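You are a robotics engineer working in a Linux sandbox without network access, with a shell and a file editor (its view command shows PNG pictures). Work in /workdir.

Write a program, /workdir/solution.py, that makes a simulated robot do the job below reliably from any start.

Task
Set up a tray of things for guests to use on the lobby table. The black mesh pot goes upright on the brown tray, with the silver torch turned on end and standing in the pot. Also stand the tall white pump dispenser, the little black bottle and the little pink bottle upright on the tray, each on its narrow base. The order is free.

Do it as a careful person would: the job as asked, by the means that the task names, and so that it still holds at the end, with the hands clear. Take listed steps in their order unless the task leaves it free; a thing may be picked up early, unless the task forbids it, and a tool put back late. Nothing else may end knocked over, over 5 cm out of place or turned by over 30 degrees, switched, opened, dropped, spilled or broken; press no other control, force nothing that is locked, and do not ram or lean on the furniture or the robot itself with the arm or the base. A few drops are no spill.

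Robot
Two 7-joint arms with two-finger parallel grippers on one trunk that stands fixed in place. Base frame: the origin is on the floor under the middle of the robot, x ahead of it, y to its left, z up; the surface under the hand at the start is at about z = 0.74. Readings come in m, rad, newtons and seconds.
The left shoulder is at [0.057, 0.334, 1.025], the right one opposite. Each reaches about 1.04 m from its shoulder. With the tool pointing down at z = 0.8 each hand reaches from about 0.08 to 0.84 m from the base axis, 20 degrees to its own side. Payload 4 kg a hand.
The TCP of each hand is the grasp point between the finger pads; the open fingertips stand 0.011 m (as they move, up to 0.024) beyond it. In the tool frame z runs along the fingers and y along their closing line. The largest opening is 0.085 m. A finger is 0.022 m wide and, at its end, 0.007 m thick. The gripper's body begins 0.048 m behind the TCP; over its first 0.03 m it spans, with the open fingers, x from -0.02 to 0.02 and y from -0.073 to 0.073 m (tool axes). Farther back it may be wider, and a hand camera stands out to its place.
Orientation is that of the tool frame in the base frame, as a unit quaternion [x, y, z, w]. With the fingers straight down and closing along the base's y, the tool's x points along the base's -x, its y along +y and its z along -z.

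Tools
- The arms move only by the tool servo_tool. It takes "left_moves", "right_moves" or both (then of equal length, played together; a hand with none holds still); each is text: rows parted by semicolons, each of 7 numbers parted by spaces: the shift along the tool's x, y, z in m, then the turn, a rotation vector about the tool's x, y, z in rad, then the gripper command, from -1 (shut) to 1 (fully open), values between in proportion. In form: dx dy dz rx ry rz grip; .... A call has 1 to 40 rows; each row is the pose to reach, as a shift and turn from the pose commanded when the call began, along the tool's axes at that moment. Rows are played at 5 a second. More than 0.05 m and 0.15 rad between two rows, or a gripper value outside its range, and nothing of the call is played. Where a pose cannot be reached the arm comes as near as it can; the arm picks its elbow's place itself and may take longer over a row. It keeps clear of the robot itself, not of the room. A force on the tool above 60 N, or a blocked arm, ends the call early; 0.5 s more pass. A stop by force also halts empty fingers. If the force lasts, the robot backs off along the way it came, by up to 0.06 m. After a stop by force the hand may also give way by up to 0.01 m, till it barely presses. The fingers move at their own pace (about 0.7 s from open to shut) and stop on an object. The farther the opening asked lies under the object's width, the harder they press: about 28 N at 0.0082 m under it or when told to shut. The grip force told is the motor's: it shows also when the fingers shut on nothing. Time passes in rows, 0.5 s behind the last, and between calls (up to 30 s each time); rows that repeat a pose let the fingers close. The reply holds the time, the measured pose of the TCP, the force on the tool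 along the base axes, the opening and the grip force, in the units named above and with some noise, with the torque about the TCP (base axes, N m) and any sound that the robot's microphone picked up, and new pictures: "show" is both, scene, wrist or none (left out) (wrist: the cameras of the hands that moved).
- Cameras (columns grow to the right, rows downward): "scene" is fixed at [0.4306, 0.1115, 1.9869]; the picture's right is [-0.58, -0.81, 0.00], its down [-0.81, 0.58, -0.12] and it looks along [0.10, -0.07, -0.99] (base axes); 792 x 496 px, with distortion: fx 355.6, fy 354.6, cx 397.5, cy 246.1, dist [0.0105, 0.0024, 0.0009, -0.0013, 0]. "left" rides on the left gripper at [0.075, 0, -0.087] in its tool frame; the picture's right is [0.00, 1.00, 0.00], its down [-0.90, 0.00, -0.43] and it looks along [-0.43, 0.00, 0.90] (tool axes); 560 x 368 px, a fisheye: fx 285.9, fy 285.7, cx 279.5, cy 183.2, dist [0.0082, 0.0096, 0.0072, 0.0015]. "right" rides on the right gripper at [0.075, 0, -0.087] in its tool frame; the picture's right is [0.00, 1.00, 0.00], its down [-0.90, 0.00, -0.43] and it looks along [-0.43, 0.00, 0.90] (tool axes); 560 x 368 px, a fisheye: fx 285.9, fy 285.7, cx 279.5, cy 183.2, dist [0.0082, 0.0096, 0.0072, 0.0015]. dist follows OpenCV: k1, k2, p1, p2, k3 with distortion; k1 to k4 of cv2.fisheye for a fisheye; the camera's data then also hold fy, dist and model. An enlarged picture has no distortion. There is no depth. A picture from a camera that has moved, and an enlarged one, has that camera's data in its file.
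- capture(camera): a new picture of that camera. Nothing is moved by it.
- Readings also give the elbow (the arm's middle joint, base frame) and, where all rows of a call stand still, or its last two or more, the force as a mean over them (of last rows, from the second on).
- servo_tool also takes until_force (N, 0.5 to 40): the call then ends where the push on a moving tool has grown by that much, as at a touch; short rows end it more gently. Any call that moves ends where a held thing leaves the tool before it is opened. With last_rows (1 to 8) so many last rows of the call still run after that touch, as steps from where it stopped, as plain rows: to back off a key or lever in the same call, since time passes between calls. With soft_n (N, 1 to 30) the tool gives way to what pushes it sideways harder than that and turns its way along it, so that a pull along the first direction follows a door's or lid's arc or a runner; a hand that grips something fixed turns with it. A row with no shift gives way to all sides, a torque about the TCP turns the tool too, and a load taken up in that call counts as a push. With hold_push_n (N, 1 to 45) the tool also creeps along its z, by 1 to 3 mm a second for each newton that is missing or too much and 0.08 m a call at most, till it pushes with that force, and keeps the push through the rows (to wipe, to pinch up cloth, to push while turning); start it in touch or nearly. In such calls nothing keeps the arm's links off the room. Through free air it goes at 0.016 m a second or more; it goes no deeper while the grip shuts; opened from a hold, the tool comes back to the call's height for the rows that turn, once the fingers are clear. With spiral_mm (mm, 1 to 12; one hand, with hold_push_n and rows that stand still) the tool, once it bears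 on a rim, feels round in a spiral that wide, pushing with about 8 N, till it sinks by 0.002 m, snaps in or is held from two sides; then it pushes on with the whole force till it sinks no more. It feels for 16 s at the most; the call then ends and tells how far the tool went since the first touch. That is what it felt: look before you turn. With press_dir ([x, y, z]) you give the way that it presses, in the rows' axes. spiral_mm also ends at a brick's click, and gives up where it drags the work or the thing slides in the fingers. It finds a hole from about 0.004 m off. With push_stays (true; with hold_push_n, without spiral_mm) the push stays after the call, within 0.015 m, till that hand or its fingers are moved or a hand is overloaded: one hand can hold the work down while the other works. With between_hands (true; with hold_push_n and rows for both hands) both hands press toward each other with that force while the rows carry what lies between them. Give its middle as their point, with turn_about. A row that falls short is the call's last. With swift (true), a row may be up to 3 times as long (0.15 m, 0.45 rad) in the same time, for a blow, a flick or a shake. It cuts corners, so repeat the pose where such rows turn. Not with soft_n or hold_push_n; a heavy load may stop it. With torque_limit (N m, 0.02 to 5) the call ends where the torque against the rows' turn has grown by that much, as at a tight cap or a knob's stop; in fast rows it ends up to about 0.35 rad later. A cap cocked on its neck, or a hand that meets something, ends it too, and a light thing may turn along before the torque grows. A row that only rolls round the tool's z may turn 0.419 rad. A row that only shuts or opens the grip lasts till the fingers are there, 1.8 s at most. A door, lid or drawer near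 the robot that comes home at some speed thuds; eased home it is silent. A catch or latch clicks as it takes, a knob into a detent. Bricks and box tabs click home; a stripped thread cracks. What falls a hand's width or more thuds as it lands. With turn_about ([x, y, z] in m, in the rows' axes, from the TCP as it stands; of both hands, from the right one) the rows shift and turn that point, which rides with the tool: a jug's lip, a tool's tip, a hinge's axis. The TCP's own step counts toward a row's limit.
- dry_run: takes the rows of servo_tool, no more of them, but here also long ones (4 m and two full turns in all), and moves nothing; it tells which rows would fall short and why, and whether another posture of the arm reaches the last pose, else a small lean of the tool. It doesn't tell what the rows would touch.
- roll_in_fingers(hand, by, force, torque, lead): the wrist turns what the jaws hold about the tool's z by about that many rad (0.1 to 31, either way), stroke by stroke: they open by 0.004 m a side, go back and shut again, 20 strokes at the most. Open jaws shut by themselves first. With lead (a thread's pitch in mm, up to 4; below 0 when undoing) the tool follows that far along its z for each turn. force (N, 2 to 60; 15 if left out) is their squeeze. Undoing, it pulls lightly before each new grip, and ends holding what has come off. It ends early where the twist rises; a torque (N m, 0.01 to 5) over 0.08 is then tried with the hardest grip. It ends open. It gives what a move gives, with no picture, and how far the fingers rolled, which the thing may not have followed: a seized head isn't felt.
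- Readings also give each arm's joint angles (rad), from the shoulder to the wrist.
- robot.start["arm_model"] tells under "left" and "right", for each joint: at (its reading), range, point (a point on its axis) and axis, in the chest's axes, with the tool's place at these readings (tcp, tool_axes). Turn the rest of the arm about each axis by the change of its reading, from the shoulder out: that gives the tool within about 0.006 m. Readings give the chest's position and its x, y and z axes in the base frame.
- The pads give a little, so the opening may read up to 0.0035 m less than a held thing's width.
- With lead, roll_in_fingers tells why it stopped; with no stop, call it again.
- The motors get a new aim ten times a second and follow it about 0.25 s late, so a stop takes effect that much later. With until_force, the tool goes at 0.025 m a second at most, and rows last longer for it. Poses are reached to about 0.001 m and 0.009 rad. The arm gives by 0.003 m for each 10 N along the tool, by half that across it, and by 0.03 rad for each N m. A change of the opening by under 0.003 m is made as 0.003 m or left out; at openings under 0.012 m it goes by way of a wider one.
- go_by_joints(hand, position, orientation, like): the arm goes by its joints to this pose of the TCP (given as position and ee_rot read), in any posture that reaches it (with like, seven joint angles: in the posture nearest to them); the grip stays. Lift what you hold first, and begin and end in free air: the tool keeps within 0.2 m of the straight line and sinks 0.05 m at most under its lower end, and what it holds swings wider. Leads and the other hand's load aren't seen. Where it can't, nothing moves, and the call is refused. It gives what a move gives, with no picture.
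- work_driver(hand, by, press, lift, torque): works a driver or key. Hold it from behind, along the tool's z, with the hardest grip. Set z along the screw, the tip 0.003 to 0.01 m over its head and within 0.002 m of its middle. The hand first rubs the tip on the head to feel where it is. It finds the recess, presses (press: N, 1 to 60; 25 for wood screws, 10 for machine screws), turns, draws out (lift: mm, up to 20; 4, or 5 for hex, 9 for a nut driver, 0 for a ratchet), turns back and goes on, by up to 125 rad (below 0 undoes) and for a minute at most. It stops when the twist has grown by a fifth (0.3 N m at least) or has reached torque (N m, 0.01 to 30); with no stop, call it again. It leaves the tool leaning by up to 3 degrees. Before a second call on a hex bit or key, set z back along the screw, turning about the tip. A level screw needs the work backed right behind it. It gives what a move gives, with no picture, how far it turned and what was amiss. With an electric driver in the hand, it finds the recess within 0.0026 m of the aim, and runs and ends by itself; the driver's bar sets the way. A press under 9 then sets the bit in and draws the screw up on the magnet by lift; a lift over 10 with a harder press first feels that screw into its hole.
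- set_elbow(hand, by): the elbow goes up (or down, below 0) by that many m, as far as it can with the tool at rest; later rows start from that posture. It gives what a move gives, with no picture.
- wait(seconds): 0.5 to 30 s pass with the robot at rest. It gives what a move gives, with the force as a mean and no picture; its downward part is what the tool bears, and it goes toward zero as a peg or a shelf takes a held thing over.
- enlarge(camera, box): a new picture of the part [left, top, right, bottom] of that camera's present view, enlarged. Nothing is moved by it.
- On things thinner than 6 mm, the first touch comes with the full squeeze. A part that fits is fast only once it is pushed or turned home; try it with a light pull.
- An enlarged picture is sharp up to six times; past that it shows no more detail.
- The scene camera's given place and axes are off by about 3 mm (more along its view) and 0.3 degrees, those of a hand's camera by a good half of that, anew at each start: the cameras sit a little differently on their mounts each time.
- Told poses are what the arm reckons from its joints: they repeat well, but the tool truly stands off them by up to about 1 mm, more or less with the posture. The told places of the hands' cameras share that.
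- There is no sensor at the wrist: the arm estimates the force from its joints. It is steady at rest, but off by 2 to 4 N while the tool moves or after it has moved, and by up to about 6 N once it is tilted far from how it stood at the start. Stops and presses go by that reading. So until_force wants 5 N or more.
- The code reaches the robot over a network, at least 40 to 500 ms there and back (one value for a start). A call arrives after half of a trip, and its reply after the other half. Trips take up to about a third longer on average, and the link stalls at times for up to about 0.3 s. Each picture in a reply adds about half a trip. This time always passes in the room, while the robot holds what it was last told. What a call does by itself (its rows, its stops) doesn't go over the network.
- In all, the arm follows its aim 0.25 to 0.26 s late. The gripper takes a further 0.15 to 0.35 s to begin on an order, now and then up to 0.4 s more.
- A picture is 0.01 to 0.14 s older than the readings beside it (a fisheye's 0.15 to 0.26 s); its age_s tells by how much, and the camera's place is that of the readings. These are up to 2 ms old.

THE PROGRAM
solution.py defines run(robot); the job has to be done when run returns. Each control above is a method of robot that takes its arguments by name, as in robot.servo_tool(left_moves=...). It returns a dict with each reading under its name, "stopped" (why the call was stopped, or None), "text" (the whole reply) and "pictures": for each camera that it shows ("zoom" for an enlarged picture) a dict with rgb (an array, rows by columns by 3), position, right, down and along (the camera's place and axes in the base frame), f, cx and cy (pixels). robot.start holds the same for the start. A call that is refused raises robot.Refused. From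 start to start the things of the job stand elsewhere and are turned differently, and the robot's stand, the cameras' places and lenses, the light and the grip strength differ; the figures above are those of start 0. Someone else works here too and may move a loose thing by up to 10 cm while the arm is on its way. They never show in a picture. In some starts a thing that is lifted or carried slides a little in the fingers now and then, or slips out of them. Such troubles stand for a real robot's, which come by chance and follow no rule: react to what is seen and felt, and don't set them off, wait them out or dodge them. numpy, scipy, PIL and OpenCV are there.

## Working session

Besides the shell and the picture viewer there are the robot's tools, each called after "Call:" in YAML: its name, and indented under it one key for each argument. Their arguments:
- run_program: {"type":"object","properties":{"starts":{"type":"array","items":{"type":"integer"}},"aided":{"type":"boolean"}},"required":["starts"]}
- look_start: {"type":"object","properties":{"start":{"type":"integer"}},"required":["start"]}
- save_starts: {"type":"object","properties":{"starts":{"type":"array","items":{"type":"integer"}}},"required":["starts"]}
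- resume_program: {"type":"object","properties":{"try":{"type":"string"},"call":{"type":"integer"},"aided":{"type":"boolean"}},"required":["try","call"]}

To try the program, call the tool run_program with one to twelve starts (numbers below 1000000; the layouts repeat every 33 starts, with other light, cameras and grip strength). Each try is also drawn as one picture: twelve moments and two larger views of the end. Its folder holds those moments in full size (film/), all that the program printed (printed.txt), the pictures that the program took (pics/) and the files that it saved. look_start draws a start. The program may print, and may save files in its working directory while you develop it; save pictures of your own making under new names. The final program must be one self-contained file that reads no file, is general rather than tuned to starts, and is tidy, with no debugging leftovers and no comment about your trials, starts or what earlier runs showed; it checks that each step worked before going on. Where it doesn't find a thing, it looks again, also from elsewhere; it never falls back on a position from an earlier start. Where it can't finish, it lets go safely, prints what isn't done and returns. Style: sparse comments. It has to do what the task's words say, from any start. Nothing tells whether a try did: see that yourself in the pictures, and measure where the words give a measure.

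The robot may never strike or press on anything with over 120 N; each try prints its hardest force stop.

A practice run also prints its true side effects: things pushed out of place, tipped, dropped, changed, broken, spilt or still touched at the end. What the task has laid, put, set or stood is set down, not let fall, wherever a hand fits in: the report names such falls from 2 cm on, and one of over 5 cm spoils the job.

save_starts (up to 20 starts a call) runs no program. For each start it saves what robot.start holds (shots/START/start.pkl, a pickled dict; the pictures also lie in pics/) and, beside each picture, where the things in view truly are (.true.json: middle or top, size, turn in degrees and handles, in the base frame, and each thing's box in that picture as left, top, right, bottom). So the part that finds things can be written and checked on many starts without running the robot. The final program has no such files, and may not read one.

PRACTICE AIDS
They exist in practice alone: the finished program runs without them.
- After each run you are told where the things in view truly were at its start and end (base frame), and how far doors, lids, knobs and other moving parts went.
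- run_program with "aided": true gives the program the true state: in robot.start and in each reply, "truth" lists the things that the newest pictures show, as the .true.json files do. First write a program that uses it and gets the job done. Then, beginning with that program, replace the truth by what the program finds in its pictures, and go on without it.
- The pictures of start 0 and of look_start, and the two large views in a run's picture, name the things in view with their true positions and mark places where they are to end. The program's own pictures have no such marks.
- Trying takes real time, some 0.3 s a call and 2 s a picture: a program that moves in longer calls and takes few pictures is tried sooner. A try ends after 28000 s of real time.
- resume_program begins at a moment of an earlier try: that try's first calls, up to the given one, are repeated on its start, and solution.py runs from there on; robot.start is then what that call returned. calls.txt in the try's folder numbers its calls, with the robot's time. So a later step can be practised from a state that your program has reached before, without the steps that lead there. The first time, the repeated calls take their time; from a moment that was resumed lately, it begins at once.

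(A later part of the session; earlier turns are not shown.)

View /workdir/v/m0.png

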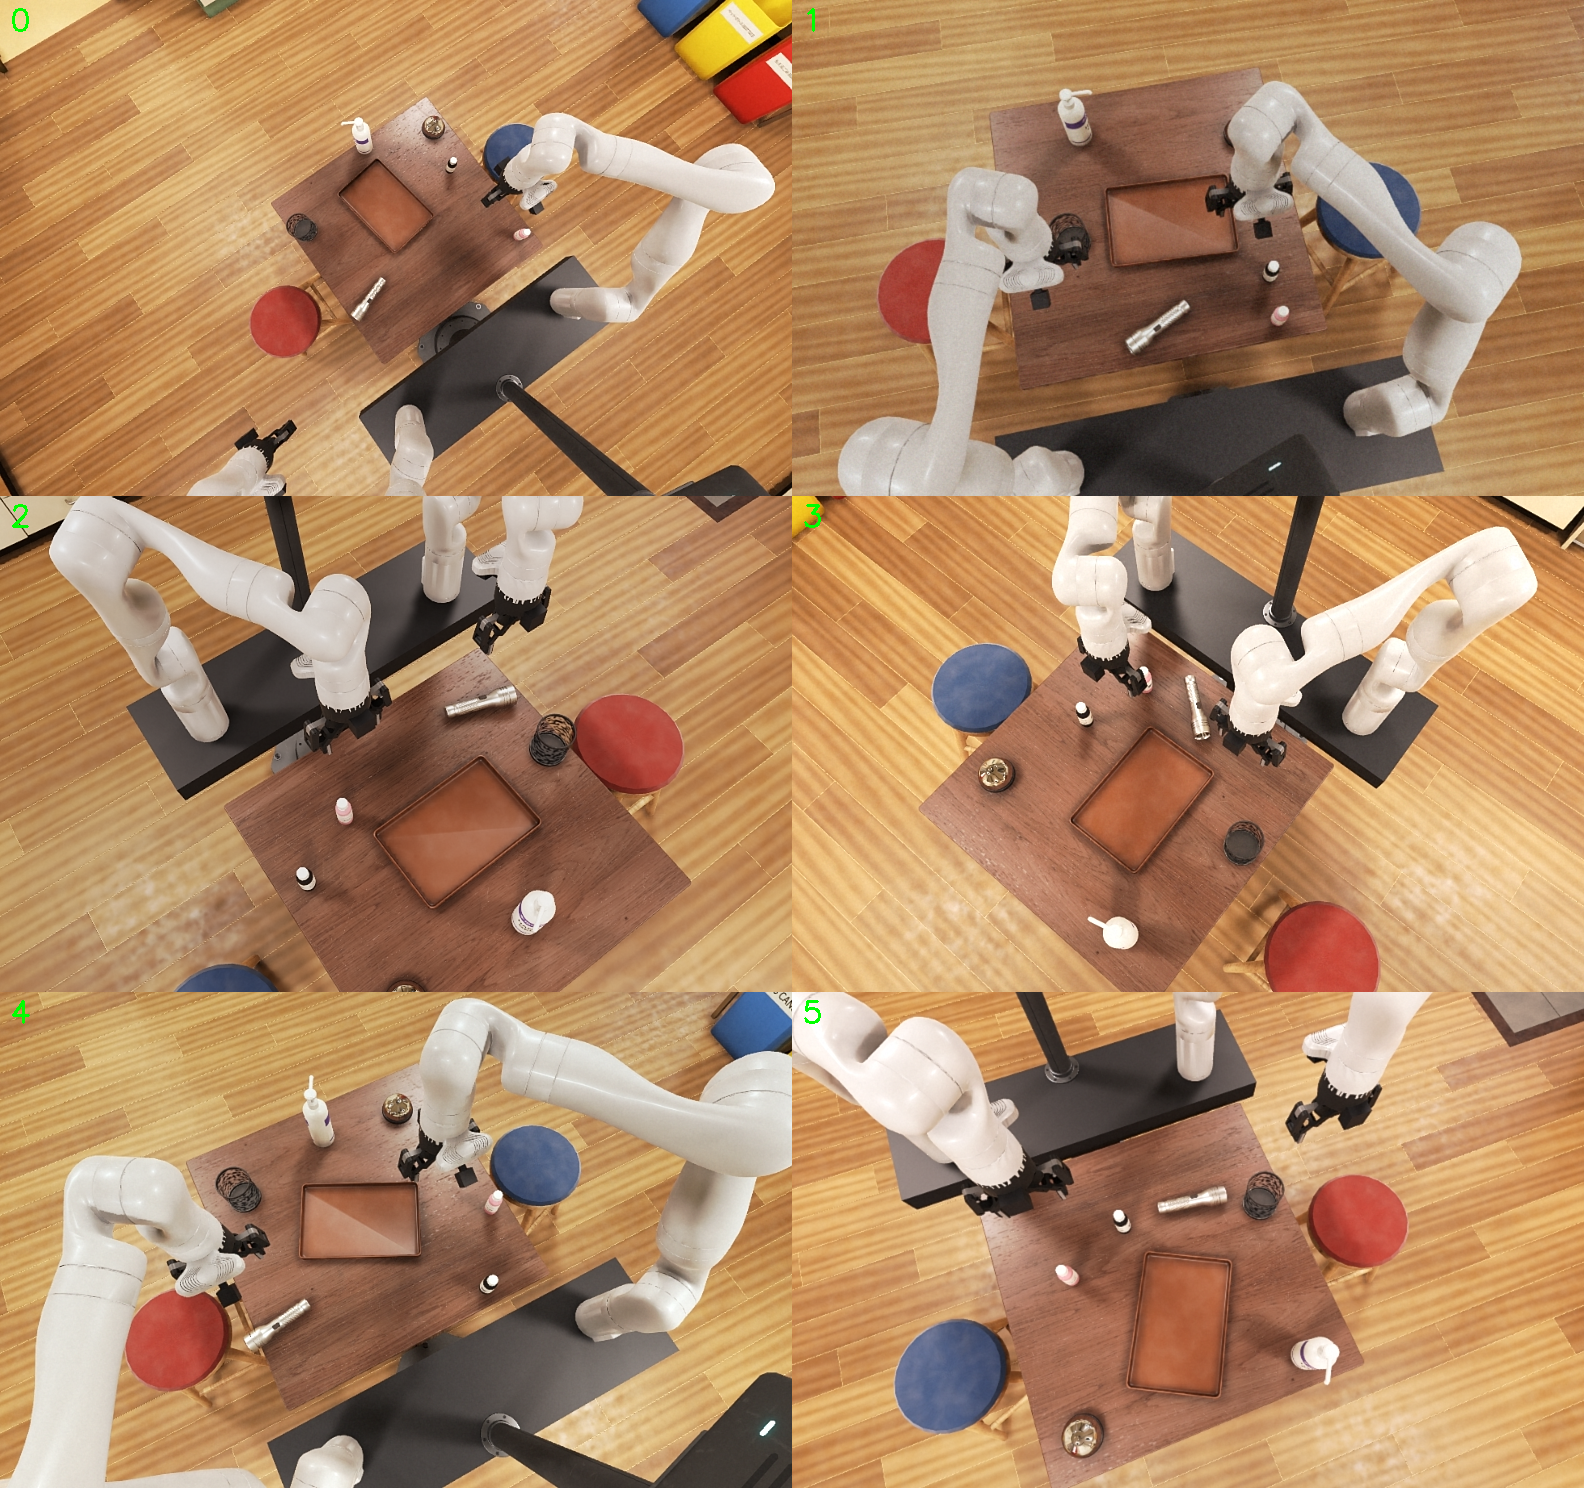

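```bash
cd /workdir; cat > dev/tt.py <<'E'
import pickle,json,numpy as np
def truth(s):
    T={}
    for c in ('left','right','scene'):
        for x in json.load(open(f'/workdir/shots/{s}/pics/000_{c}.true.json'))['things']:
            if 'size' in x or x['name'] not in T: T[x['name']]=x
    return T
if __name__=='__main__':
  for s in range(40):
    d=pickle.load(open(f'shots/{s}/start.pkl','rb'))
    p=d['pictures']['scene']; T=truth(s)
    o=f"{s:2d} f{p['f']:.0f} cam{np.round(p['position'],2)} L{np.round(d['left_position'],2)} R{np.round(d['right_position'],2)}\n   "
    for n,k in (('pen pot','pot'),('guest room tray','tray'),('torch','tor'),('hand gel pump bottle','pump'),('shoe spray bottle','blk'),('lotion bottle','pnk')):
        x=T.pop(n,None)
        if x is None: o+=k+' - '; continue
        o+=f"{k}({x['centre'][0]:.2f},{x['centre'][1]:.2f},{x.get('yaw','?')}{'' if not x.get('tilt') else ' TILT'}{'' if x.get('foot_top_z',[0.74])[0]==0.74 else x['foot_top_z']}) "
    print(o,T if T else '')
E
python3 dev/tt.py; cat shots/3/pics/000_scene.true.json
```

```text
 0 f356 cam[0.43 0.11 1.99] L[0.32 0.57 1.06] R[ 0.47 -0.27  1.07]
   pot(0.79,0.25,112.0) tray(0.70,-0.03,-172.0) tor(0.46,0.20,107.0) pump(0.92,-0.10,148.0) blk(0.67,-0.30,-76.0) pnk(0.33,-0.35,160.0)  
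 1 f633 cam[0.07 0.05 2.16] L[0.4  0.24 1.13] R[ 0.44 -0.12  1.12]
   pot(0.56,0.24,-111.0) tray(0.57,0.00,86.0) tor(0.33,0.07,116.0) pump(0.84,0.18,0.0) blk(0.40,-0.20,43.0) pnk(0.29,-0.19,178.0)  
 2 f655 cam[ 0.85 -0.36  2.07] L[0.42 0.18 1.1 ] R[ 0.43 -0.16  1.12]
   pot(0.55,0.25,-56.0) tray(0.58,-0.02,-88.0) tor(0.38,0.20,70.0) pump(0.81,-0.03,31.0) blk(0.50,-0.34,-111.0) pnk(0.43,-0.20,100.0)  {'hand gel pump': {'name': 'hand gel pump', 'centre': [0.816, -0.034, 0.934], 'moves': 'slides', 'axis': [0.0, 0.0, -1.0], 'now': -0.0, 'shut_open': [0.0, 0.014]}}
 3 f592 cam[0.76 0.35 2.09] L[0.41 0.2  1.09] R[ 0.45 -0.08  1.06]
   pot(0.50,0.29,158.0) tray(0.55,0.04,-179.0) tor(0.30,-0.00,49.0) pump(0.81,0.21,14.0) blk(0.49,-0.19,103.0) pnk(0.33,-0.14,60.0)  {'hand gel pump': {'name': 'hand gel pump', 'centre': [0.811, 0.202, 0.934], 'moves': 'slides', 'axis': [0.0, 0.0, -1.0], 'now': -0.0, 'shut_open': [0.0, 0.014]}, 'desk bell': {'name': 'desk bell', 'centre': [0.726, -0.26, 0.771], 'size': [0.085, 0.085, 0.062], 'yaw': -90.0, 'tilt': 0, 'foot_top_z': [0.74, 0.802], 'box': [186, 261, 224, 297]}}
 4 f449 cam[0.14 0.15 1.81] L[0.44 0.31 1.07] R[ 0.45 -0.08  1.07]
   pot(0.73,0.29,-80.0) tray(0.54,0.06,64.0) tor(0.39,0.34,99.0) pump(0.80,0.04,64.0) blk(0.24,-0.14,71.0) pnk(0.41,-0.25,-170.0)  {'hand gel pump': {'name': 'hand gel pump', 'centre': [0.803, 0.04, 0.934], 'moves': 'slides', 'axis': [0.0, 0.0, -1.0], 'now': -0.0, 'shut_open': [0.0, 0.014], 'box': [114, 344, 125, 363]}}
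 5 f447 cam[0.78 0.04 1.74] L[0.48 0.4  1.06] R[ 0.45 -0.1   1.08]
   pot(0.48,0.33,80.0) tray(0.67,0.06,-27.0) tor(0.42,0.18,80.0) pump(0.84,0.28,58.0) blk(0.42,0.01,33.0) pnk(0.49,-0.14,104.0)  {'hand gel pump': {'name': 'hand gel pump', 'centre': [0.844, 0.277, 0.934], 'moves': 'slides', 'axis': [0.0, 0.0, -1.0], 'now': -0.0, 'shut_open': [0.0, 0.014]}}
 6 f380 cam[ 0.06 -0.16  1.75] L[0.44 0.14 1.1 ] R[ 0.43 -0.16  1.1 ]
   pot(0.66,0.15,-173.0) tray(0.47,0.04,86.0) tor(0.28,0.07,89.0) pump(0.63,-0.12,-2.0) blk(0.43,-0.22,-28.0) pnk(0.22,-0.24,-50.0)  {'hand gel pump': {'name': 'hand gel pump', 'centre': [0.627, -0.133, 0.934], 'moves': 'slides', 'axis': [0.0, 0.0, -1.0], 'now': -0.0, 'shut_open': [0.0, 0.014], 'box': [65, 256, 107, 285]}}
 7 f432 cam[ 0.46 -0.06  1.81] L[0.42 0.18 1.12] R[ 0.43 -0.15  1.12]
   pot(0.29,0.19,76.0) tray(0.47,0.05,-90.0) tor(0.25,-0.01,89.0) pump(0.76,0.15,129.0) blk(0.57,-0.28,-164.0) pnk(0.27,-0.15,105.0)  {'hand gel pump': {'name': 'hand gel pump', 'centre': [0.77, 0.16, 0.934], 'moves': 'slides', 'axis': [0.0, 0.0, -1.0], 'now': -0.0, 'shut_open': [0.0, 0.014], 'box': [255, 330, 287, 356]}, 'desk bell': {'name': 'desk bell', 'centre': [0.696, -0.21, 0.771], 'size': [0.085, 0.085, 0.062], 'yaw': -90.0, 'tilt': 0, 'foot_top_z': [0.74, 0.802], 'box': [428, 373, 464, 410]}}
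 8 f545 cam[ 0.3  -0.01  1.85] L[0.44 0.32 1.06] R[ 0.44 -0.12  1.13]
   pot(0.31,0.29,128.0) tray(0.53,0.04,-87.0) tor(0.30,0.14,105.0) pump(0.69,0.05,-171.0) blk(0.32,-0.30,36.0) pnk(0.34,0.01,39.0)  {'hand gel pump': {'name': 'hand gel pump', 'centre': [0.688, 0.062, 0.934], 'moves': 'slides', 'axis': [0.0, 0.0, -1.0], 'now': -0.0, 'shut_open': [0.0, 0.014]}}
 9 f514 cam[ 0.58 -0.18  1.81] L[0.51 0.36 1.06] R[ 0.37 -0.04  1.14]
   pot(0.67,0.33,-147.0) tray(0.49,0.16,-94.0) tor(0.25,0.23,50.0) pump(0.84,-0.06,106.0) blk(0.49,-0.05,94.0) pnk(0.32,-0.03,-11.0)  
10 f424 cam[0.5  0.14 1.73] L[0.48 0.26 1.07] R[ 0.44 -0.15  1.06]
   pot(0.69,0.28,-22.0) tray(0.60,0.03,-90.0) tor(0.37,0.15,-32.0) pump(0.78,0.13,52.0) blk(0.47,-0.13,-92.0) pnk(0.40,0.06,-6.0)  {'hand gel pump': {'name': 'hand gel pump', 'centre': [0.785, 0.125, 0.934], 'moves': 'slides', 'axis': [0.0, 0.0, -1.0], 'now': -0.0, 'shut_open': [0.0, 0.014], 'box': [173, 332, 204, 364]}}
11 f651 cam[ 0.61 -0.31  2.09] L[0.36 0.12 1.16] R[ 0.42 -0.2   1.15]
   pot(0.44,0.22,-55.0) tray(0.40,-0.10,177.0) tor(0.26,0.12,-108.0) pump(0.68,-0.13,48.0) blk(0.54,-0.27,74.0) pnk(0.28,-0.26,-44.0)  {'hand gel pump': {'name': 'hand gel pump', 'centre': [0.685, -0.137, 0.934], 'moves': 'slides', 'axis': [0.0, 0.0, -1.0], 'now': -0.0, 'shut_open': [0.0, 0.014]}}
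12 f452 cam[0.28 0.   1.86] L[0.35 0.13 1.16] R[ 0.43 -0.16  1.11]
   pot(0.27,0.29,20.0) tray(0.47,0.03,102.0) tor(0.29,-0.01,-92.0) pump(0.73,-0.13,176.0) blk(0.41,-0.28,-2.0) pnk(0.29,-0.20,-121.0)  {'hand gel pump': {'name': 'hand gel pump', 'centre': [0.728, -0.12, 0.934], 'moves': 'slides', 'axis': [0.0, 0.0, -1.0], 'now': -0.0, 'shut_open': [0.0, 0.014], 'box': [156, 322, 173, 330]}, 'desk bell': {'name': 'desk bell', 'centre': [0.687, -0.26, 0.771], 'size': [0.085, 0.085, 0.062], 'yaw': -90.0, 'tilt': 0, 'foot_top_z': [0.74, 0.802], 'box': [475, 118, 505, 151]}}
13 f621 cam[ 0.72 -0.21  1.82] L[0.46 0.3  1.09] R[ 0.45 -0.11  1.06]
   pot(0.47,0.34,14.0) tray(0.56,0.07,81.0) tor(0.29,0.13,-10.0) pump(0.84,0.23,-124.0) blk(0.47,-0.15,-31.0) pnk(0.28,-0.19,24.0)  {'hand gel pump': {'name': 'hand gel pump', 'centre': [0.83, 0.238, 0.934], 'moves': 'slides', 'axis': [0.0, 0.0, -1.0], 'now': -0.0, 'shut_open': [0.0, 0.014]}, 'desk bell': {'name': 'desk bell', 'centre': [0.73, -0.21, 0.771], 'size': [0.085, 0.085, 0.062], 'yaw': -90.0, 'tilt': 0, 'foot_top_z': [0.74, 0.802], 'box': [386, 492, 417, 498]}}
14 f417 cam[0.7  0.15 1.74] L[0.38 0.26 1.13] R[ 0.38 -0.02  1.05]
   pot(0.68,0.35,50.0) tray(0.58,0.13,92.0) tor(0.32,0.13,-114.0) pump(0.79,0.20,-38.0) blk(0.39,0.01,118.0) pnk(0.47,-0.07,-113.0)  
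15 f666 cam[0.76 0.2  2.12] L[0.4  0.22 1.15] R[ 0.37 -0.08  1.15]
   pot(0.33,0.35,140.0) tray(0.47,0.02,103.0) tor(0.28,0.03,89.0) pump(0.70,-0.04,99.0) blk(0.59,-0.21,-120.0) pnk(0.33,-0.21,31.0)  {'hand gel pump': {'name': 'hand gel pump', 'centre': [0.707, -0.039, 0.934], 'moves': 'slides', 'axis': [0.0, 0.0, -1.0], 'now': -0.0, 'shut_open': [0.0, 0.014]}}
16 f545 cam[0.5  0.24 1.84] L[0.4  0.23 1.14] R[ 0.43 -0.17  1.14]
   pot(0.74,0.27,87.0) tray(0.61,0.02,-110.0) tor(0.54,0.30,-140.0) pump(0.85,-0.02,179.0) blk(0.46,-0.25,67.0) pnk(0.39,-0.20,-133.0)  
17 f666 cam[ 0.54 -0.23  2.24] L[0.41 0.22 1.16] R[ 0.45 -0.09  1.11]
   pot(0.52,0.25,57.0) tray(0.54,-0.00,-172.0) tor(0.28,0.27,117.0) pump(0.76,-0.11,5.0) blk(0.25,-0.29,146.0) pnk(0.30,0.10,-79.0)  {'hand gel pump': {'name': 'hand gel pump', 'centre': [0.763, -0.116, 0.934], 'moves': 'slides', 'axis': [0.0, 0.0, -1.0], 'now': -0.0, 'shut_open': [0.0, 0.014]}}
18 f430 cam[0.71 0.01 1.86] L[0.32 0.56 1.07] R[ 0.39 -0.24  1.16]
   pot(0.67,0.19,23.0) tray(0.60,-0.12,-177.0) tor(0.26,0.15,47.0) pump(0.81,0.03,161.0) blk(0.59,-0.33,129.0) pnk(0.34,-0.15,166.0)  
19 f402 cam[ 0.78 -0.18  1.81] L[0.44 0.15 1.14] R[ 0.42 -0.19  1.07]
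   pot(0.52,0.26,-157.0) tray(0.54,0.02,-86.0) tor(0.34,0.18,-80.0) pump(0.84,-0.13,175.0) blk(0.51,-0.35,-75.0) pnk(0.37,-0.36,-37.0)  {'hand gel pump': {'name': 'hand gel pump', 'centre': [0.842, -0.124, 0.934], 'moves': 'slides', 'axis': [0.0, 0.0, -1.0], 'now': -0.0, 'shut_open': [0.0, 0.014]}}
20 f438 cam[ 0.15 -0.    1.8 ] L[0.42 0.19 1.12] R[ 0.45 -0.11  1.09]
   pot(0.28,0.28,70.0) tray(0.44,0.00,-90.0) tor(0.27,0.12,77.0) pump(0.75,0.01,30.0) blk(0.48,-0.24,-28.0) pnk(0.33,-0.19,155.0)  {'hand gel pump': {'name': 'hand gel pump', 'centre': [0.751, 0.001, 0.934], 'moves': 'slides', 'axis': [0.0, 0.0, -1.0], 'now': -0.0, 'shut_open': [0.0, 0.014], 'box': [160, 312, 185, 335]}, 'desk bell': {'name': 'desk bell', 'centre': [0.671, -0.26, 0.771], 'size': [0.085, 0.085, 0.062], 'yaw': -90.0, 'tilt': 0, 'foot_top_z': [0.74, 0.802], 'box': [535, 176, 558, 206]}}
21 f484 cam[0.42 0.14 1.8 ] L[0.49 0.23 1.05] R[ 0.44 -0.12  1.09]
   pot(0.41,0.33,-135.0) tray(0.67,0.09,19.0) tor(0.36,0.11,53.0) pump(0.82,-0.10,168.0) blk(0.54,-0.18,-173.0) pnk(0.36,-0.10,55.0)  {'hand gel pump': {'name': 'hand gel pump', 'centre': [0.82, -0.096, 0.934], 'moves': 'slides', 'axis': [0.0, 0.0, -1.0], 'now': -0.0, 'shut_open': [0.0, 0.014], 'box': [102, 347, 112, 357]}}
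22 f456 cam[0.31 0.21 1.82] L[0.41 0.21 1.1 ] R[ 0.42 -0.18  1.09]
   pot(0.36,0.12,-154.0) tray(0.67,0.06,-83.0) tor(0.31,0.27,46.0) pump(0.64,-0.16,-98.0) blk(0.62,-0.30,-15.0) pnk(0.29,-0.26,115.0)  {'hand gel pump': {'name': 'hand gel pump', 'centre': [0.626, -0.161, 0.934], 'moves': 'slides', 'axis': [0.0, 0.0, -1.0], 'now': -0.0, 'shut_open': [0.0, 0.014], 'box': [42, 253, 66, 291]}, 'desk bell': {'name': 'desk bell', 'centre': [0.712, -0.26, 0.771], 'size': [0.085, 0.085, 0.062], 'yaw': -90.0, 'tilt': 0, 'foot_top_z': [0.74, 0.802], 'box': [224, 160, 260, 193]}}
23 f451 cam[ 0.56 -0.03  1.77] L[0.42 0.35 1.08] R[ 0.37 -0.05  1.05]
   pot(0.51,0.36,-169.0) tray(0.55,0.12,74.0) tor(0.31,0.23,-79.0) pump(0.76,0.01,-148.0) blk(0.51,-0.10,-132.0) pnk(0.22,0.13,-22.0)  {'hand gel pump': {'name': 'hand gel pump', 'centre': [0.752, 0.021, 0.934], 'moves': 'slides', 'axis': [0.0, 0.0, -1.0], 'now': -0.0, 'shut_open': [0.0, 0.014]}}
24 f666 cam[0.56 0.28 2.12] L[0.47 0.27 1.07] R[ 0.37 -0.05  1.16]
   pot(0.47,0.36,-129.0) tray(0.45,0.03,-88.0) tor(0.27,0.16,-105.0) pump(0.74,0.17,-136.0) blk(0.53,-0.26,-156.0) pnk(0.38,-0.17,-114.0)  {'hand gel pump': {'name': 'hand gel pump', 'centre': [0.735, 0.171, 0.934], 'moves': 'slides', 'axis': [0.0, 0.0, -1.0], 'now': -0.0, 'shut_open': [0.0, 0.014], 'box': [189, 319, 231, 350]}}
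25 f401 cam[ 0.66 -0.06  1.8 ] L[0.49 0.24 1.06] R[ 0.43 -0.16  1.15]
   pot(0.55,0.27,-73.0) tray(0.44,0.05,5.0) tor(0.37,0.27,-132.0) pump(0.79,-0.12,-67.0) blk(0.74,-0.21,155.0) pnk(0.46,-0.12,34.0)  {'hand gel pump': {'name': 'hand gel pump', 'centre': [0.779, -0.125, 0.934], 'moves': 'slides', 'axis': [0.0, 0.0, -1.0], 'now': -0.0, 'shut_open': [0.0, 0.014]}}
26 f458 cam[0.77 0.01 1.75] L[0.45 0.11 1.12] R[ 0.4  -0.23  1.15]
   pot(0.73,0.11,20.0) tray(0.54,-0.13,-96.0) tor(0.33,0.06,-99.0) pump(0.79,-0.05,27.0) blk(0.45,-0.37,108.0) pnk(0.31,-0.14,149.0)  {'hand gel pump': {'name': 'hand gel pump', 'centre': [0.789, -0.055, 0.934], 'moves': 'slides', 'axis': [0.0, 0.0, -1.0], 'now': -0.0, 'shut_open': [0.0, 0.014], 'box': [163, 319, 197, 344]}}
27 f512 cam[0.77 0.28 1.74] L[0.4  0.23 1.13] R[ 0.42 -0.18  1.08]
   pot(0.79,0.23,-92.0) tray(0.69,0.02,174.0) tor(0.48,0.01,-90.0) pump(0.91,0.09,-79.0) blk(0.58,-0.21,50.0) pnk(0.38,-0.08,-140.0)  
28 f520 cam[0.64 0.14 1.79] L[0.41 0.21 1.12] R[ 0.43 -0.17  1.09]
   pot(0.68,0.19,-102.0) tray(0.47,0.06,-94.0) tor(0.26,0.06,-62.0) pump(0.82,0.00,149.0) blk(0.60,-0.23,-159.0) pnk(0.47,-0.19,-44.0)  
29 f468 cam[0.55 0.31 1.78] L[0.35 0.13 1.16] R[ 0.43 -0.15  1.13]
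   pot(0.39,0.25,111.0) tray(0.58,-0.04,-152.0) tor(0.28,0.11,-95.0) pump(0.77,0.23,137.0) blk(0.36,-0.20,106.0) pnk(0.43,-0.26,-77.0)  
30 f433 cam[ 0.78 -0.01  1.74] L[0.47 0.28 1.08] R[ 0.45 -0.11  1.11]
   pot(0.50,0.23,-107.0) tray(0.57,0.02,-179.0) tor(0.33,0.21,-3.0) pump(0.79,0.03,-133.0) blk(0.47,-0.32,14.0) pnk(0.31,-0.03,-176.0)  {'hand gel pump': {'name': 'hand gel pump', 'centre': [0.78, 0.038, 0.934], 'moves': 'slides', 'axis': [0.0, 0.0, -1.0], 'now': -0.0, 'shut_open': [0.0, 0.014]}}
31 f666 cam[0.58 0.18 2.12] L[0.43 0.16 1.1 ] R[ 0.38 -0.26  1.14]
   pot(0.48,0.23,-35.0) tray(0.43,-0.05,-90.0) tor(0.25,-0.04,77.0) pump(0.73,-0.18,-24.0) blk(0.44,-0.37,-28.0) pnk(0.38,-0.29,-165.0)  {'hand gel pump': {'name': 'hand gel pump', 'centre': [0.723, -0.185, 0.934], 'moves': 'slides', 'axis': [0.0, 0.0, -1.0], 'now': -0.0, 'shut_open': [0.0, 0.014]}}
32 f394 cam[ 0.58 -0.21  1.79] L[0.42 0.19 1.1 ] R[ 0.44 -0.15  1.13]
   pot(0.50,0.26,56.0) tray(0.70,0.04,176.0) tor(0.40,0.19,-90.0) pump(0.83,-0.14,-160.0) blk(0.73,-0.33,-41.0) pnk(0.51,-0.33,-24.0)  {'hand gel pump': {'name': 'hand gel pump', 'centre': [0.828, -0.129, 0.934], 'moves': 'slides', 'axis': [0.0, 0.0, -1.0], 'now': -0.0, 'shut_open': [0.0, 0.014]}}
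33 f518 cam[ 0.48 -0.33  1.92] L[0.32 0.57 1.14] R[ 0.44 -0.15  1.1 ]
   pot(0.79,0.25,112.0) tray(0.70,-0.03,-172.0) tor(0.46,0.20,107.0) pump(0.92,-0.10,148.0) blk(0.67,-0.30,-76.0) pnk(0.33,-0.35,160.0)  
34 f379 cam[ 0.15 -0.14  1.8 ] L[0.42 0.19 1.08] R[ 0.42 -0.18  1.12]
   pot(0.56,0.24,-111.0) tray(0.57,0.00,86.0) tor(0.33,0.07,116.0) pump(0.84,0.18,0.0) blk(0.40,-0.20,43.0) pnk(0.29,-0.19,178.0)  {'hand gel pump': {'name': 'hand gel pump', 'centre': [0.838, 0.173, 0.934], 'moves': 'slides', 'axis': [0.0, 0.0, -1.0], 'now': -0.0, 'shut_open': [0.0, 0.014]}}
35 f508 cam[ 0.67 -0.3   1.76] L[0.42 0.18 1.13] R[ 0.43 -0.15  1.05]
   pot(0.55,0.25,-56.0) tray(0.58,-0.02,-88.0) tor(0.38,0.20,70.0) pump(0.81,-0.03,31.0) blk(0.50,-0.34,-111.0) pnk(0.43,-0.20,100.0)  {'hand gel pump': {'name': 'hand gel pump', 'centre': [0.816, -0.034, 0.934], 'moves': 'slides', 'axis': [0.0, 0.0, -1.0], 'now': -0.0, 'shut_open': [0.0, 0.014], 'box': [165, 332, 175, 348]}}
36 f417 cam[0.78 0.18 1.76] L[0.42 0.2  1.14] R[ 0.44 -0.15  1.08]
   pot(0.50,0.29,158.0) tray(0.55,0.04,-179.0) tor(0.30,-0.00,49.0) pump(0.81,0.21,14.0) blk(0.49,-0.19,103.0) pnk(0.33,-0.14,60.0)  {'hand gel pump': {'name': 'hand gel pump', 'centre': [0.811, 0.202, 0.934], 'moves': 'slides', 'axis': [0.0, 0.0, -1.0], 'now': -0.0, 'shut_open': [0.0, 0.014], 'box': [256, 333, 295, 351]}, 'desk bell': {'name': 'desk bell', 'centre': [0.726, -0.26, 0.771], 'size': [0.085, 0.085, 0.062], 'yaw': -90.0, 'tilt': 0, 'foot_top_z': [0.74, 0.802], 'box': [216, 296, 253, 331]}}
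37 f521 cam[0.34 0.27 1.91] L[0.27 0.61 1.11] R[ 0.44 -0.15  1.07]
   pot(0.73,0.29,-80.0) tray(0.54,0.06,64.0) tor(0.39,0.34,99.0) pump(0.80,0.04,64.0) blk(0.24,-0.14,71.0) pnk(0.41,-0.25,-170.0)  {'hand gel pump': {'name': 'hand gel pump', 'centre': [0.803, 0.04, 0.934], 'moves': 'slides', 'axis': [0.0, 0.0, -1.0], 'now': -0.0, 'shut_open': [0.0, 0.014]}}
38 f389 cam[ 0.21 -0.05  1.72] L[0.5  0.3  1.05] R[ 0.46 -0.07  1.1 ]
   pot(0.48,0.33,80.0) tray(0.67,0.06,-27.0) tor(0.42,0.18,80.0) pump(0.84,0.28,58.0) blk(0.42,0.01,33.0) pnk(0.49,-0.14,104.0)  {'hand gel pump': {'name': 'hand gel pump', 'centre': [0.844, 0.277, 0.934], 'moves': 'slides', 'axis': [0.0, 0.0, -1.0], 'now': -0.0, 'shut_open': [0.0, 0.014]}}
39 f418 cam[0.61 0.06 1.76] L[0.43 0.15 1.09] R[ 0.43 -0.16  1.12]
   pot(0.66,0.15,-173.0) tray(0.47,0.04,86.0) tor(0.28,0.07,89.0) pump(0.63,-0.12,-2.0) blk(0.43,-0.22,-28.0) pnk(0.22,-0.24,-50.0)  {'hand gel pump': {'name': 'hand gel pump', 'centre': [0.627, -0.133, 0.934], 'moves': 'slides', 'axis': [0.0, 0.0, -1.0], 'now': -0.0, 'shut_open': [0.0, 0.014], 'box': [59, 258, 99, 287]}}
{"time_s": 0.0, "things": [{"name": "pen pot", "centre": [0.5, 0.293, 0.789], "size": [0.08, 0.08, 0.098], "yaw": 158.0, "tilt": 0, "foot_top_z": [0.74, 0.838], "box": [431, 324, 473, 369]}, {"name": "guest room tray", "centre": [0.552, 0.044, 0.75], "size": [0.3, 0.2, 0.02], "yaw": -179.0, "tilt": 0, "foot_top_z": [0.74, 0.76], "box": [277, 230, 422, 378]}, {"name": "torch", "centre": [0.296, -0.002, 0.762], "size": [0.167, 0.044, 0.044], "yaw": 49.0, "tilt": 0, "foot_top_z": [0.74, 0.784], "handles": [[0.281, -0.02, 0.758]], "box": [392, 179, 419, 244]}, {"name": "hand gel pump bottle", "centre": [0.809, 0.211, 0.825], "size": [0.058, 0.058, 0.171], "yaw": 14.0, "tilt": 0, "foot_top_z":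 [0.74, 0.911], "box": [311, 420, 346, 453]}, {"name": "shoe spray bottle", "centre": [0.49, -0.189, 0.787], "size": [0.032, 0.032, 0.095], "yaw": 103.0, "tilt": 0, "foot_top_z": [0.74, 0.835], "box": [284, 206, 301, 232]}, {"name": "lotion bottle", "centre": [0.329, -0.136, 0.787], "size": [0.032, 0.032, 0.095], "yaw": 60.0, "tilt": 0, "foot_top_z": [0.74, 0.835], "box": [347, 170, 360, 197]}, {"name": "hand gel pump", "centre": [0.811, 0.202, 0.934], "moves": "slides", "axis": [0.0, 0.0, -1.0], "now": -0.0, "shut_open": [0.0, 0.014], "box": [295, 420, 330, 443]}, {"name": "desk bell", "centre": [0.726, -0.26, 0.771], "size": [0.085, 0.085, 0.062], "yaw": -90.0, "tilt": 0, "foot_top_z": [0.74, 0.802], "box": [186, 261, 224, 297]}]}
```

```bash
cd /workdir; cat > solution.py <<'E'
import numpy as np, cv2, pickle, time
from scipy.spatial.transform import Rotation as Rot

def run(robot):
    s = robot.start
    print([ (t['name'],t.get('box')) for t in s['truth']] if isinstance(s['truth'],list) else s['truth'].keys())
    print(dir(robot))
    r = robot.capture(camera='scene')
    print(r.keys()); print(r['text'])
    tr = r['truth']
    print(tr)
    if isinstance(tr, dict): tr = tr.get('things', tr.get('scene'))
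    for t in tr:
        if 'box' in t and 'size' in t:
            l,tp,rr,b = t['box']; cx,cy=(l+rr)/2,(tp+b)/2; h=max(rr-l,b-tp)/2+12
            t0=time.time()
            z = robot.enlarge(camera='scene', box=[int(cx-h),int(cy-h),int(cx+h),int(cy+h)])
            p=z['pictures']['zoom']
            print(t['name'], h, {k:(v if k!='rgb' else v.shape) for k,v in p.items()}, z.get('clock'), time.time()-t0)
    print(z['text'])
E
```

```text
(no output)
```

Call:
run_program:
  starts: [3]
  aided: true

```text
start 3: the program crashed; ended at 0 s after 1 calls; force stops 0; side effects: none; picture: runs/003_start3/film.png
truly, at the start (base frame, m): pen pot middle [0.5, 0.293, 0.789], turned 158.0 degrees; guest room tray middle [0.552, 0.044, 0.75], turned -179.0 degrees; torch middle [0.296, -0.002, 0.762], turned 49.0 degrees; hand gel pump bottle middle [0.809, 0.211, 0.825], turned 14.0 degrees; shoe spray bottle middle [0.49, -0.189, 0.787], turned 103.0 degrees; lotion bottle middle [0.329, -0.136, 0.787], turned 60.0 degrees; hand gel pump middle [0.811, 0.202, 0.934], slid to -0.0 (shut 0.0, open 0.014); desk bell middle [0.726, -0.26, 0.771], turned -90.0 degrees
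truly, at the end (base frame, m): pen pot middle [0.5, 0.293, 0.789], turned 158.0 degrees; guest room tray middle [0.552, 0.044, 0.75], turned -179.0 degrees; torch middle [0.296, -0.002, 0.762], turned 49.0 degrees; hand gel pump bottle middle [0.809, 0.211, 0.825], turned 14.0 degrees; shoe spray bottle middle [0.49, -0.189, 0.787], turned 103.0 degrees; lotion bottle middle [0.329, -0.136, 0.787], turned 60.0 degrees; hand gel pump middle [0.811, 0.202, 0.934], slid to -0.0 (shut 0.0, open 0.014); desk bell middle [0.726, -0.26, 0.771], turned -90.0 degrees
truly, parts that move: hand gel pump slides from 0 (shut) to 14 (open) mm: -0 at the start, -0 to -0 on the way, -0 at the end
[('pen pot', None), ('guest room tray', None), ('torch', None), ('hand gel pump bottle', None), ('shoe spray bottle', None), ('lotion bottle', None), ('hand gel pump', None), ('desk bell', None)]
['Refused', '__class__', '__delattr__', '__dict__', '__dir__', '__doc__', '__eq__', '__firstlineno__', '__format__', '__ge__', '__getattr__', '__getattribute__', '__getstate__', '__gt__', '__hash__', '__init__', '__init_subclass__', '__le__', '__lt__', '__module__', '__ne__', '__new__', '__reduce__', '__reduce_ex__', '__repr__', '__setattr__', '__sizeof__', '__static_attributes__', '__str__', '__subclasshook__', '__weakref__', '_answer', '_n', 'start']
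dict_keys(['stopped', 'text', 'taken', 'truth', 'pictures'])
taken
[{'name': 'pen pot', 'centre': [0.5, 0.293, 0.789], 'size': [0.08, 0.08, 0.098], 'yaw': 158.0, 'tilt': 0, 'foot_top_z': [0.74, 0.838]}, {'name': 'guest room tray', 'centre': [0.552, 0.044, 0.75], 'size': [0.3, 0.2, 0.02], 'yaw': -179.0, 'tilt': 0, 'foot_top_z': [0.74, 0.76]}, {'name': 'torch', 'centre': [0.296, -0.002, 0.762], 'size': [0.167, 0.044, 0.044], 'yaw': 49.0, 'tilt': 0, 'foot_top_z': [0.74, 0.784], 'handles': [[0.281, -0.02, 0.758]]}, {'name': 'hand gel pump bottle', 'centre': [0.809, 0.211, 0.825], 'size': [0.058, 0.058, 0.171], 'yaw': 14.0, 'tilt': 0, 'foot_top_z': [0.74, 0.911]}, {'name': 'shoe spray bottle', 'centre': [0.49, -0.189, 0.787], 'size': [0.032, 0.032, 0.095], 'yaw': 103.0, 'tilt': 0, 'foot_top_z': [0.74, 0.835]}, {'name': 'lotion bottle', 'centre': [0.329, -0.136, 0.787], 'size': [0.032, 0.032, 0.095], 'yaw': 60.0, 'tilt': 0, 'foot_top_z': [0.74, 0.835]}, {'name': 'hand gel pump', 'centre': [0.811, 0.202, 0.934], 'moves': 'slides', 'axis': [0.0, 0.0, -1.0], 'now': -0.0, 'shut_open': [0.0, 0.014]}, {'name': 'desk bell', 'centre': [0.726, -0.26, 0.771], 'size': [0.085, 0.085, 0.062], 'yaw': -90.0, 'tilt': 0, 'foot_top_z': [0.74, 0.802]}]
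Traceback (most recent call last):
  File "solution.py", line 20, in run
    print(z['text'])
          ^
UnboundLocalError: cannot access local variable 'z' where it is not associated with a value
```

```bash
cd /workdir; cat > solution.py <<'E'
import numpy as np, cv2, pickle, time
from scipy.spatial.transform import Rotation as Rot

def project(p, X):
    d = np.asarray(X, float) - p['position']
    x, y, z = d @ p['right'], d @ p['down'], d @ p['along']
    return p['f']*x/z+p['cx'], p.get('fy',p['f'])*y/z+p['cy']

def run(robot):
    s = robot.start
    for t in s['truth']:
        if 'size' in t:
            cx,cy=project(s['pictures']['scene'],t['centre']); h=max(t['size'])*300+10
            t0=time.time()
            z = robot.enlarge(camera='scene', box=[int(cx-h),int(cy-h),int(cx+h),int(cy+h)])
            p=z['pictures']['zoom']
            print(t['name'], h, {k:(v if k!='rgb' else v.shape) for k,v in p.items() if k in ('f','cx','cy','rgb','fy','dist','model','age_s')}, z.get('clock'), time.time()-t0)
    print(z['text'], z.keys())
    for cam,box in (('scene',[0,0,792,496]),('scene',[200,100,600,400]),('left',[0,0,560,368]),('left',[140,60,420,244]),('left',[0,0,200,200])):
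        z = robot.enlarge(camera=cam, box=box);p=z['pictures']['zoom']
        print(cam,box,{k:(v if k!='rgb' else v.shape) for k,v in p.items()})
    r=robot.wait(seconds=0.5); print(r['text'])
    r=robot.dry_run(left_moves='0 0 0.1 0 0 0 1; -0.9 0 0.1 0 0 0 1'); print(r['text'], r.keys())
E
```

```text
(no output)
```

Call:
run_program:
  starts: [3]
  aided: true

```text
start 3: the program crashed; ended at 1 s after 4 calls; force stops 0; side effects: none; picture: runs/004_start3/film.png
truly, at the start (base frame, m): pen pot middle [0.5, 0.293, 0.789], turned 158.0 degrees; guest room tray middle [0.552, 0.044, 0.75], turned -179.0 degrees; torch middle [0.296, -0.002, 0.762], turned 49.0 degrees; hand gel pump bottle middle [0.809, 0.211, 0.825], turned 14.0 degrees; shoe spray bottle middle [0.49, -0.189, 0.787], turned 103.0 degrees; lotion bottle middle [0.329, -0.136, 0.787], turned 60.0 degrees; hand gel pump middle [0.811, 0.202, 0.934], slid to -0.0 (shut 0.0, open 0.014); desk bell middle [0.726, -0.26, 0.771], turned -90.0 degrees
truly, at the end (base frame, m): pen pot middle [0.5, 0.293, 0.789], turned 158.0 degrees; guest room tray middle [0.552, 0.044, 0.75], turned -179.0 degrees; torch middle [0.296, -0.002, 0.762], turned 49.0 degrees; hand gel pump bottle middle [0.809, 0.211, 0.825], turned 14.0 degrees; shoe spray bottle middle [0.49, -0.189, 0.787], turned 103.0 degrees; lotion bottle middle [0.329, -0.136, 0.787], turned 60.0 degrees; hand gel pump middle [0.811, 0.202, 0.934], slid to -0.0 (shut 0.0, open 0.014); desk bell middle [0.726, -0.26, 0.771], turned -90.0 degrees
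truly, parts that move: hand gel pump slides from 0 (shut) to 14 (open) mm: -0 at the start, -0 to -0 on the way, -0 at the end
pen pot 39.400000000000006 {'f': 3731.3, 'cx': 58.5, 'cy': -390.9, 'age_s': 0.09, 'rgb': (498, 792, 3)} None 1.9376060962677002
guest room tray 100.0 {'f': 1472.4, 'cx': 511.2, 'cy': 109.9, 'age_s': 0.116, 'rgb': (498, 792, 3)} None 1.322767734527588
torch 60.1 {'f': 2451.6, 'cx': 371.0, 'cy': 398.8, 'age_s': 0.075, 'rgb': (498, 792, 3)} None 1.3812611103057861
Traceback (most recent call last):
  File "solution.py", line 15, in run
    z = robot.enlarge(camera='scene', box=[int(cx-h),int(cy-h),int(cx+h),int(cy+h)])
Refused: 499 is not a number from 0 to 496
```

```bash
cd /workdir; python3 -c "
import cv2,glob,numpy as np
f=sorted(glob.glob('runs/004_start3/pics/*zoom*.png')); print(f)
ims=[cv2.imread(x) for x in f]
cv2.imwrite('v/a.png',np.hstack([ims[0][:,146:646],ims[2][:,146:646],ims[1][:,146:646]]))
"; ls runs/004_start3 runs/004_start3/*; cat runs/004_start3/calls.txt
```

```text
['runs/004_start3/pics/001_zoom.png', 'runs/004_start3/pics/002_zoom.png', 'runs/004_start3/pics/003_zoom.png']
runs/004_start3/calls.txt
runs/004_start3/film.png
runs/004_start3/printed.txt
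runs/004_start3/solution.py

runs/004_start3:
calls.txt
film
film.png
pics
printed.txt
solution.py

runs/004_start3/film:
00_0s.png
01_0s.png
02_0s.png
03_0s.png
04_0s.png
05_0s.png
06_1s.png
07_1s.png
08_1s.png
09_1s.png
10_1s.png
11_1s.png

runs/004_start3/pics:
000_left.json
000_left.png
000_right.json
000_right.png
000_scene.json
000_scene.png
001_zoom.json
001_zoom.png
002_zoom.json
002_zoom.png
003_zoom.json
003_zoom.png
1 0.1 s enlarge
2 0.3 s enlarge
3 0.4 s enlarge
```

View /workdir/v/a.png

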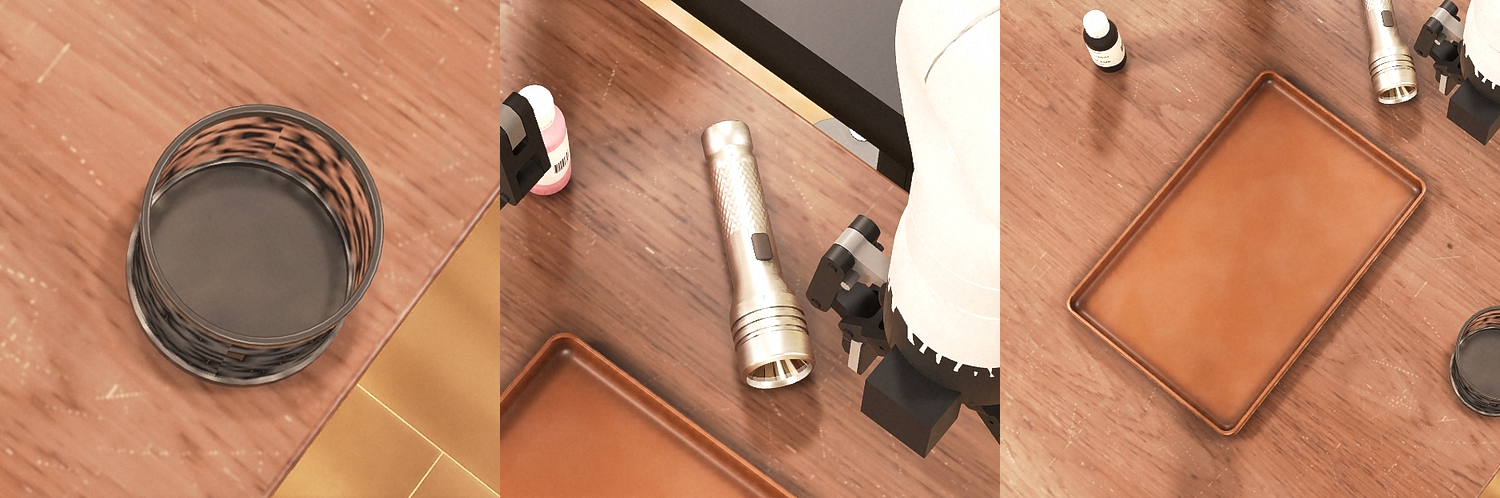

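```bash
cd /workdir; cat > dev/core0.py <<'E'
import numpy as np, cv2, pickle, time
from scipy.spatial.transform import Rotation as Rot

def unit(v):
    v=np.asarray(v,float); return v/np.linalg.norm(v)

def project(p, X):
    d = np.asarray(X, float) - p['position']
    x, y, z = d @ p['right'], d @ p['down'], d @ p['along']
    if p.get('model')=='fisheye':
        r=np.hypot(x,y)+1e-12; th=np.arctan2(r,z); k=p['dist']; t2=th*th
        s=th*(1+t2*(k[0]+t2*(k[1]+t2*(k[2]+t2*k[3]))))/r
        a,b=x*s,y*s
    else:
        a,b=x/z,y/z
        if 'dist' in p:
            k1,k2,p1,p2,k3=p['dist']; r2=a*a+b*b; g=1+r2*(k1+r2*(k2+r2*k3))
            a,b=a*g+2*p1*a*b+p2*(r2+2*a*a), b*g+p1*(r2+2*b*b)+2*p2*a*b
    return np.stack([p['f']*a+p['cx'], p.get('fy',p['f'])*b+p['cy']],-1)

def tool(az, tilt=0.0):
    """camera side faces -heading; tilt leans the fingers toward heading az"""
    R0=np.array([[-1.,0,0],[0,1,0],[0,0,-1]])
    return Rot.from_euler('z',az).as_matrix()@Rot.from_euler('y',-tilt).as_matrix()@R0

class Arm:
    def __init__(s, robot, name):
        s.robot=robot; s.name=name; s.grip=1.0; s.read(robot.start); s.cp,s.cR=s.p,s.R
    def read(s,r):
        s.r=r; n=s.name
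        s.p=np.array(r[n+'_position']); s.R=Rot.from_quat(r[n+'_ee_rot']).as_matrix()
        s.opening=r[n+'_opening']; s.force=np.array(r[n+'_ft_force']); s.q=np.array(r[n+'_joint angles'])
    def move(s,p,R=None,grip=None,v=0.04,w=0.14,hold=0,**kw):
        R=s.cR if R is None else R; p=np.asarray(p,float)
        if grip is not None: s.grip=grip
        d=s.cR.T@(p-s.cp); rv=Rot.from_matrix(s.cR.T@R).as_rotvec()
        n=max(1,int(np.ceil(max(np.linalg.norm(d)/v,np.linalg.norm(rv)/w))))
        ts=list(np.arange(1,n+1)/n)+[1]*hold
        rows=';'.join(' '.join(f'{x:.5f}' for x in (*(d*t),*(rv*t),s.grip)) for t in ts)
        r=s.robot.servo_tool(**{s.name+'_moves':rows},**kw)
        s.read(r)
        e=np.linalg.norm(s.p-p); ea=Rot.from_matrix(s.R.T@R).magnitude()
        print(s.name,'move',np.round(p,3),'err %.4f %.3f'%(e,ea),r['stopped'] or '', 'F',s.force,'op',s.opening,'t',r['clock'])
        if r['stopped'] or e>0.01: s.cp,s.cR=s.p,s.R
        else: s.cp,s.cR=p,R
        return r
E
cat > dev/exp1.py <<'E'
def run(robot):
    T={t['name']:t for t in robot.start['truth']}
    L,R=Arm(robot,'left'),Arm(robot,'right')
    out=[]
    def shot(a,name,X,ext):
        r=robot.capture(camera=a.name); p=r['pictures'][a.name]
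        u=project(p,X); h=ext/np.linalg.norm(X-p['position'])*286
        box=[int(max(0,u[0]-h)),int(max(0,u[1]-h)),int(min(560,u[0]+h)),int(min(368,u[1]+h))]
        z=robot.enlarge(camera=a.name,box=box)['pictures']['zoom']
        print(name,box,{k:(np.round(v,3) if k!='rgb' else v.shape) for k,v in z.items() if k!='model'}, np.round(p['along'],3))
        out.append((name,p,z,T))
    def view(a,name,az,tilt,dist,ext):
        X=np.array(T[name]['centre']); Rt=tool(az,tilt)
        along=Rt@unit([-0.55,0,0.83])*0+Rt@unit([-0.2,0,0.98])
        cam=X-along*dist; p=cam-Rt@np.array([0.075,0,-0.087])
        a.move(p,Rt,hold=2); shot(a,name,X,ext)
    view(L,'hand gel pump bottle',0.0,1.2,0.3,0.14)
    L.move([0.45,0.3,1.1],tool(0))
    view(L,'torch',0.0,0.0,0.25,0.11)
    L.move([0.35,0.4,1.1],tool(0))
    view(L,'pen pot',-0.9,0.9,0.22,0.08)
    L.move([0.35,0.4,1.1],tool(0))
    R.move([0.35,-0.35,1.1],tool(0.8))
    view(R,'shoe spray bottle',0.9,1.05,0.2,0.07)
    R.move([0.3,-0.35,1.1],tool(0.8))
    view(R,'lotion bottle',1.5,1.05,0.2,0.07)
    print(R.r['text'])
    r=robot.dry_run(left_moves='0 0 0.1 0 0 0 1; -0.9 0 0.1 0 0 0 1'); print(r['text'], r.keys())
    r=robot.dry_run(left_moves='0 0 0.1 0 0 0 1'); print({k:v for k,v in r.items() if k!='truth'})
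    pickle.dump(out,open('side.pkl','wb'))
E
cat dev/core0.py dev/exp1.py > solution.py
```

```text
(no output)
```

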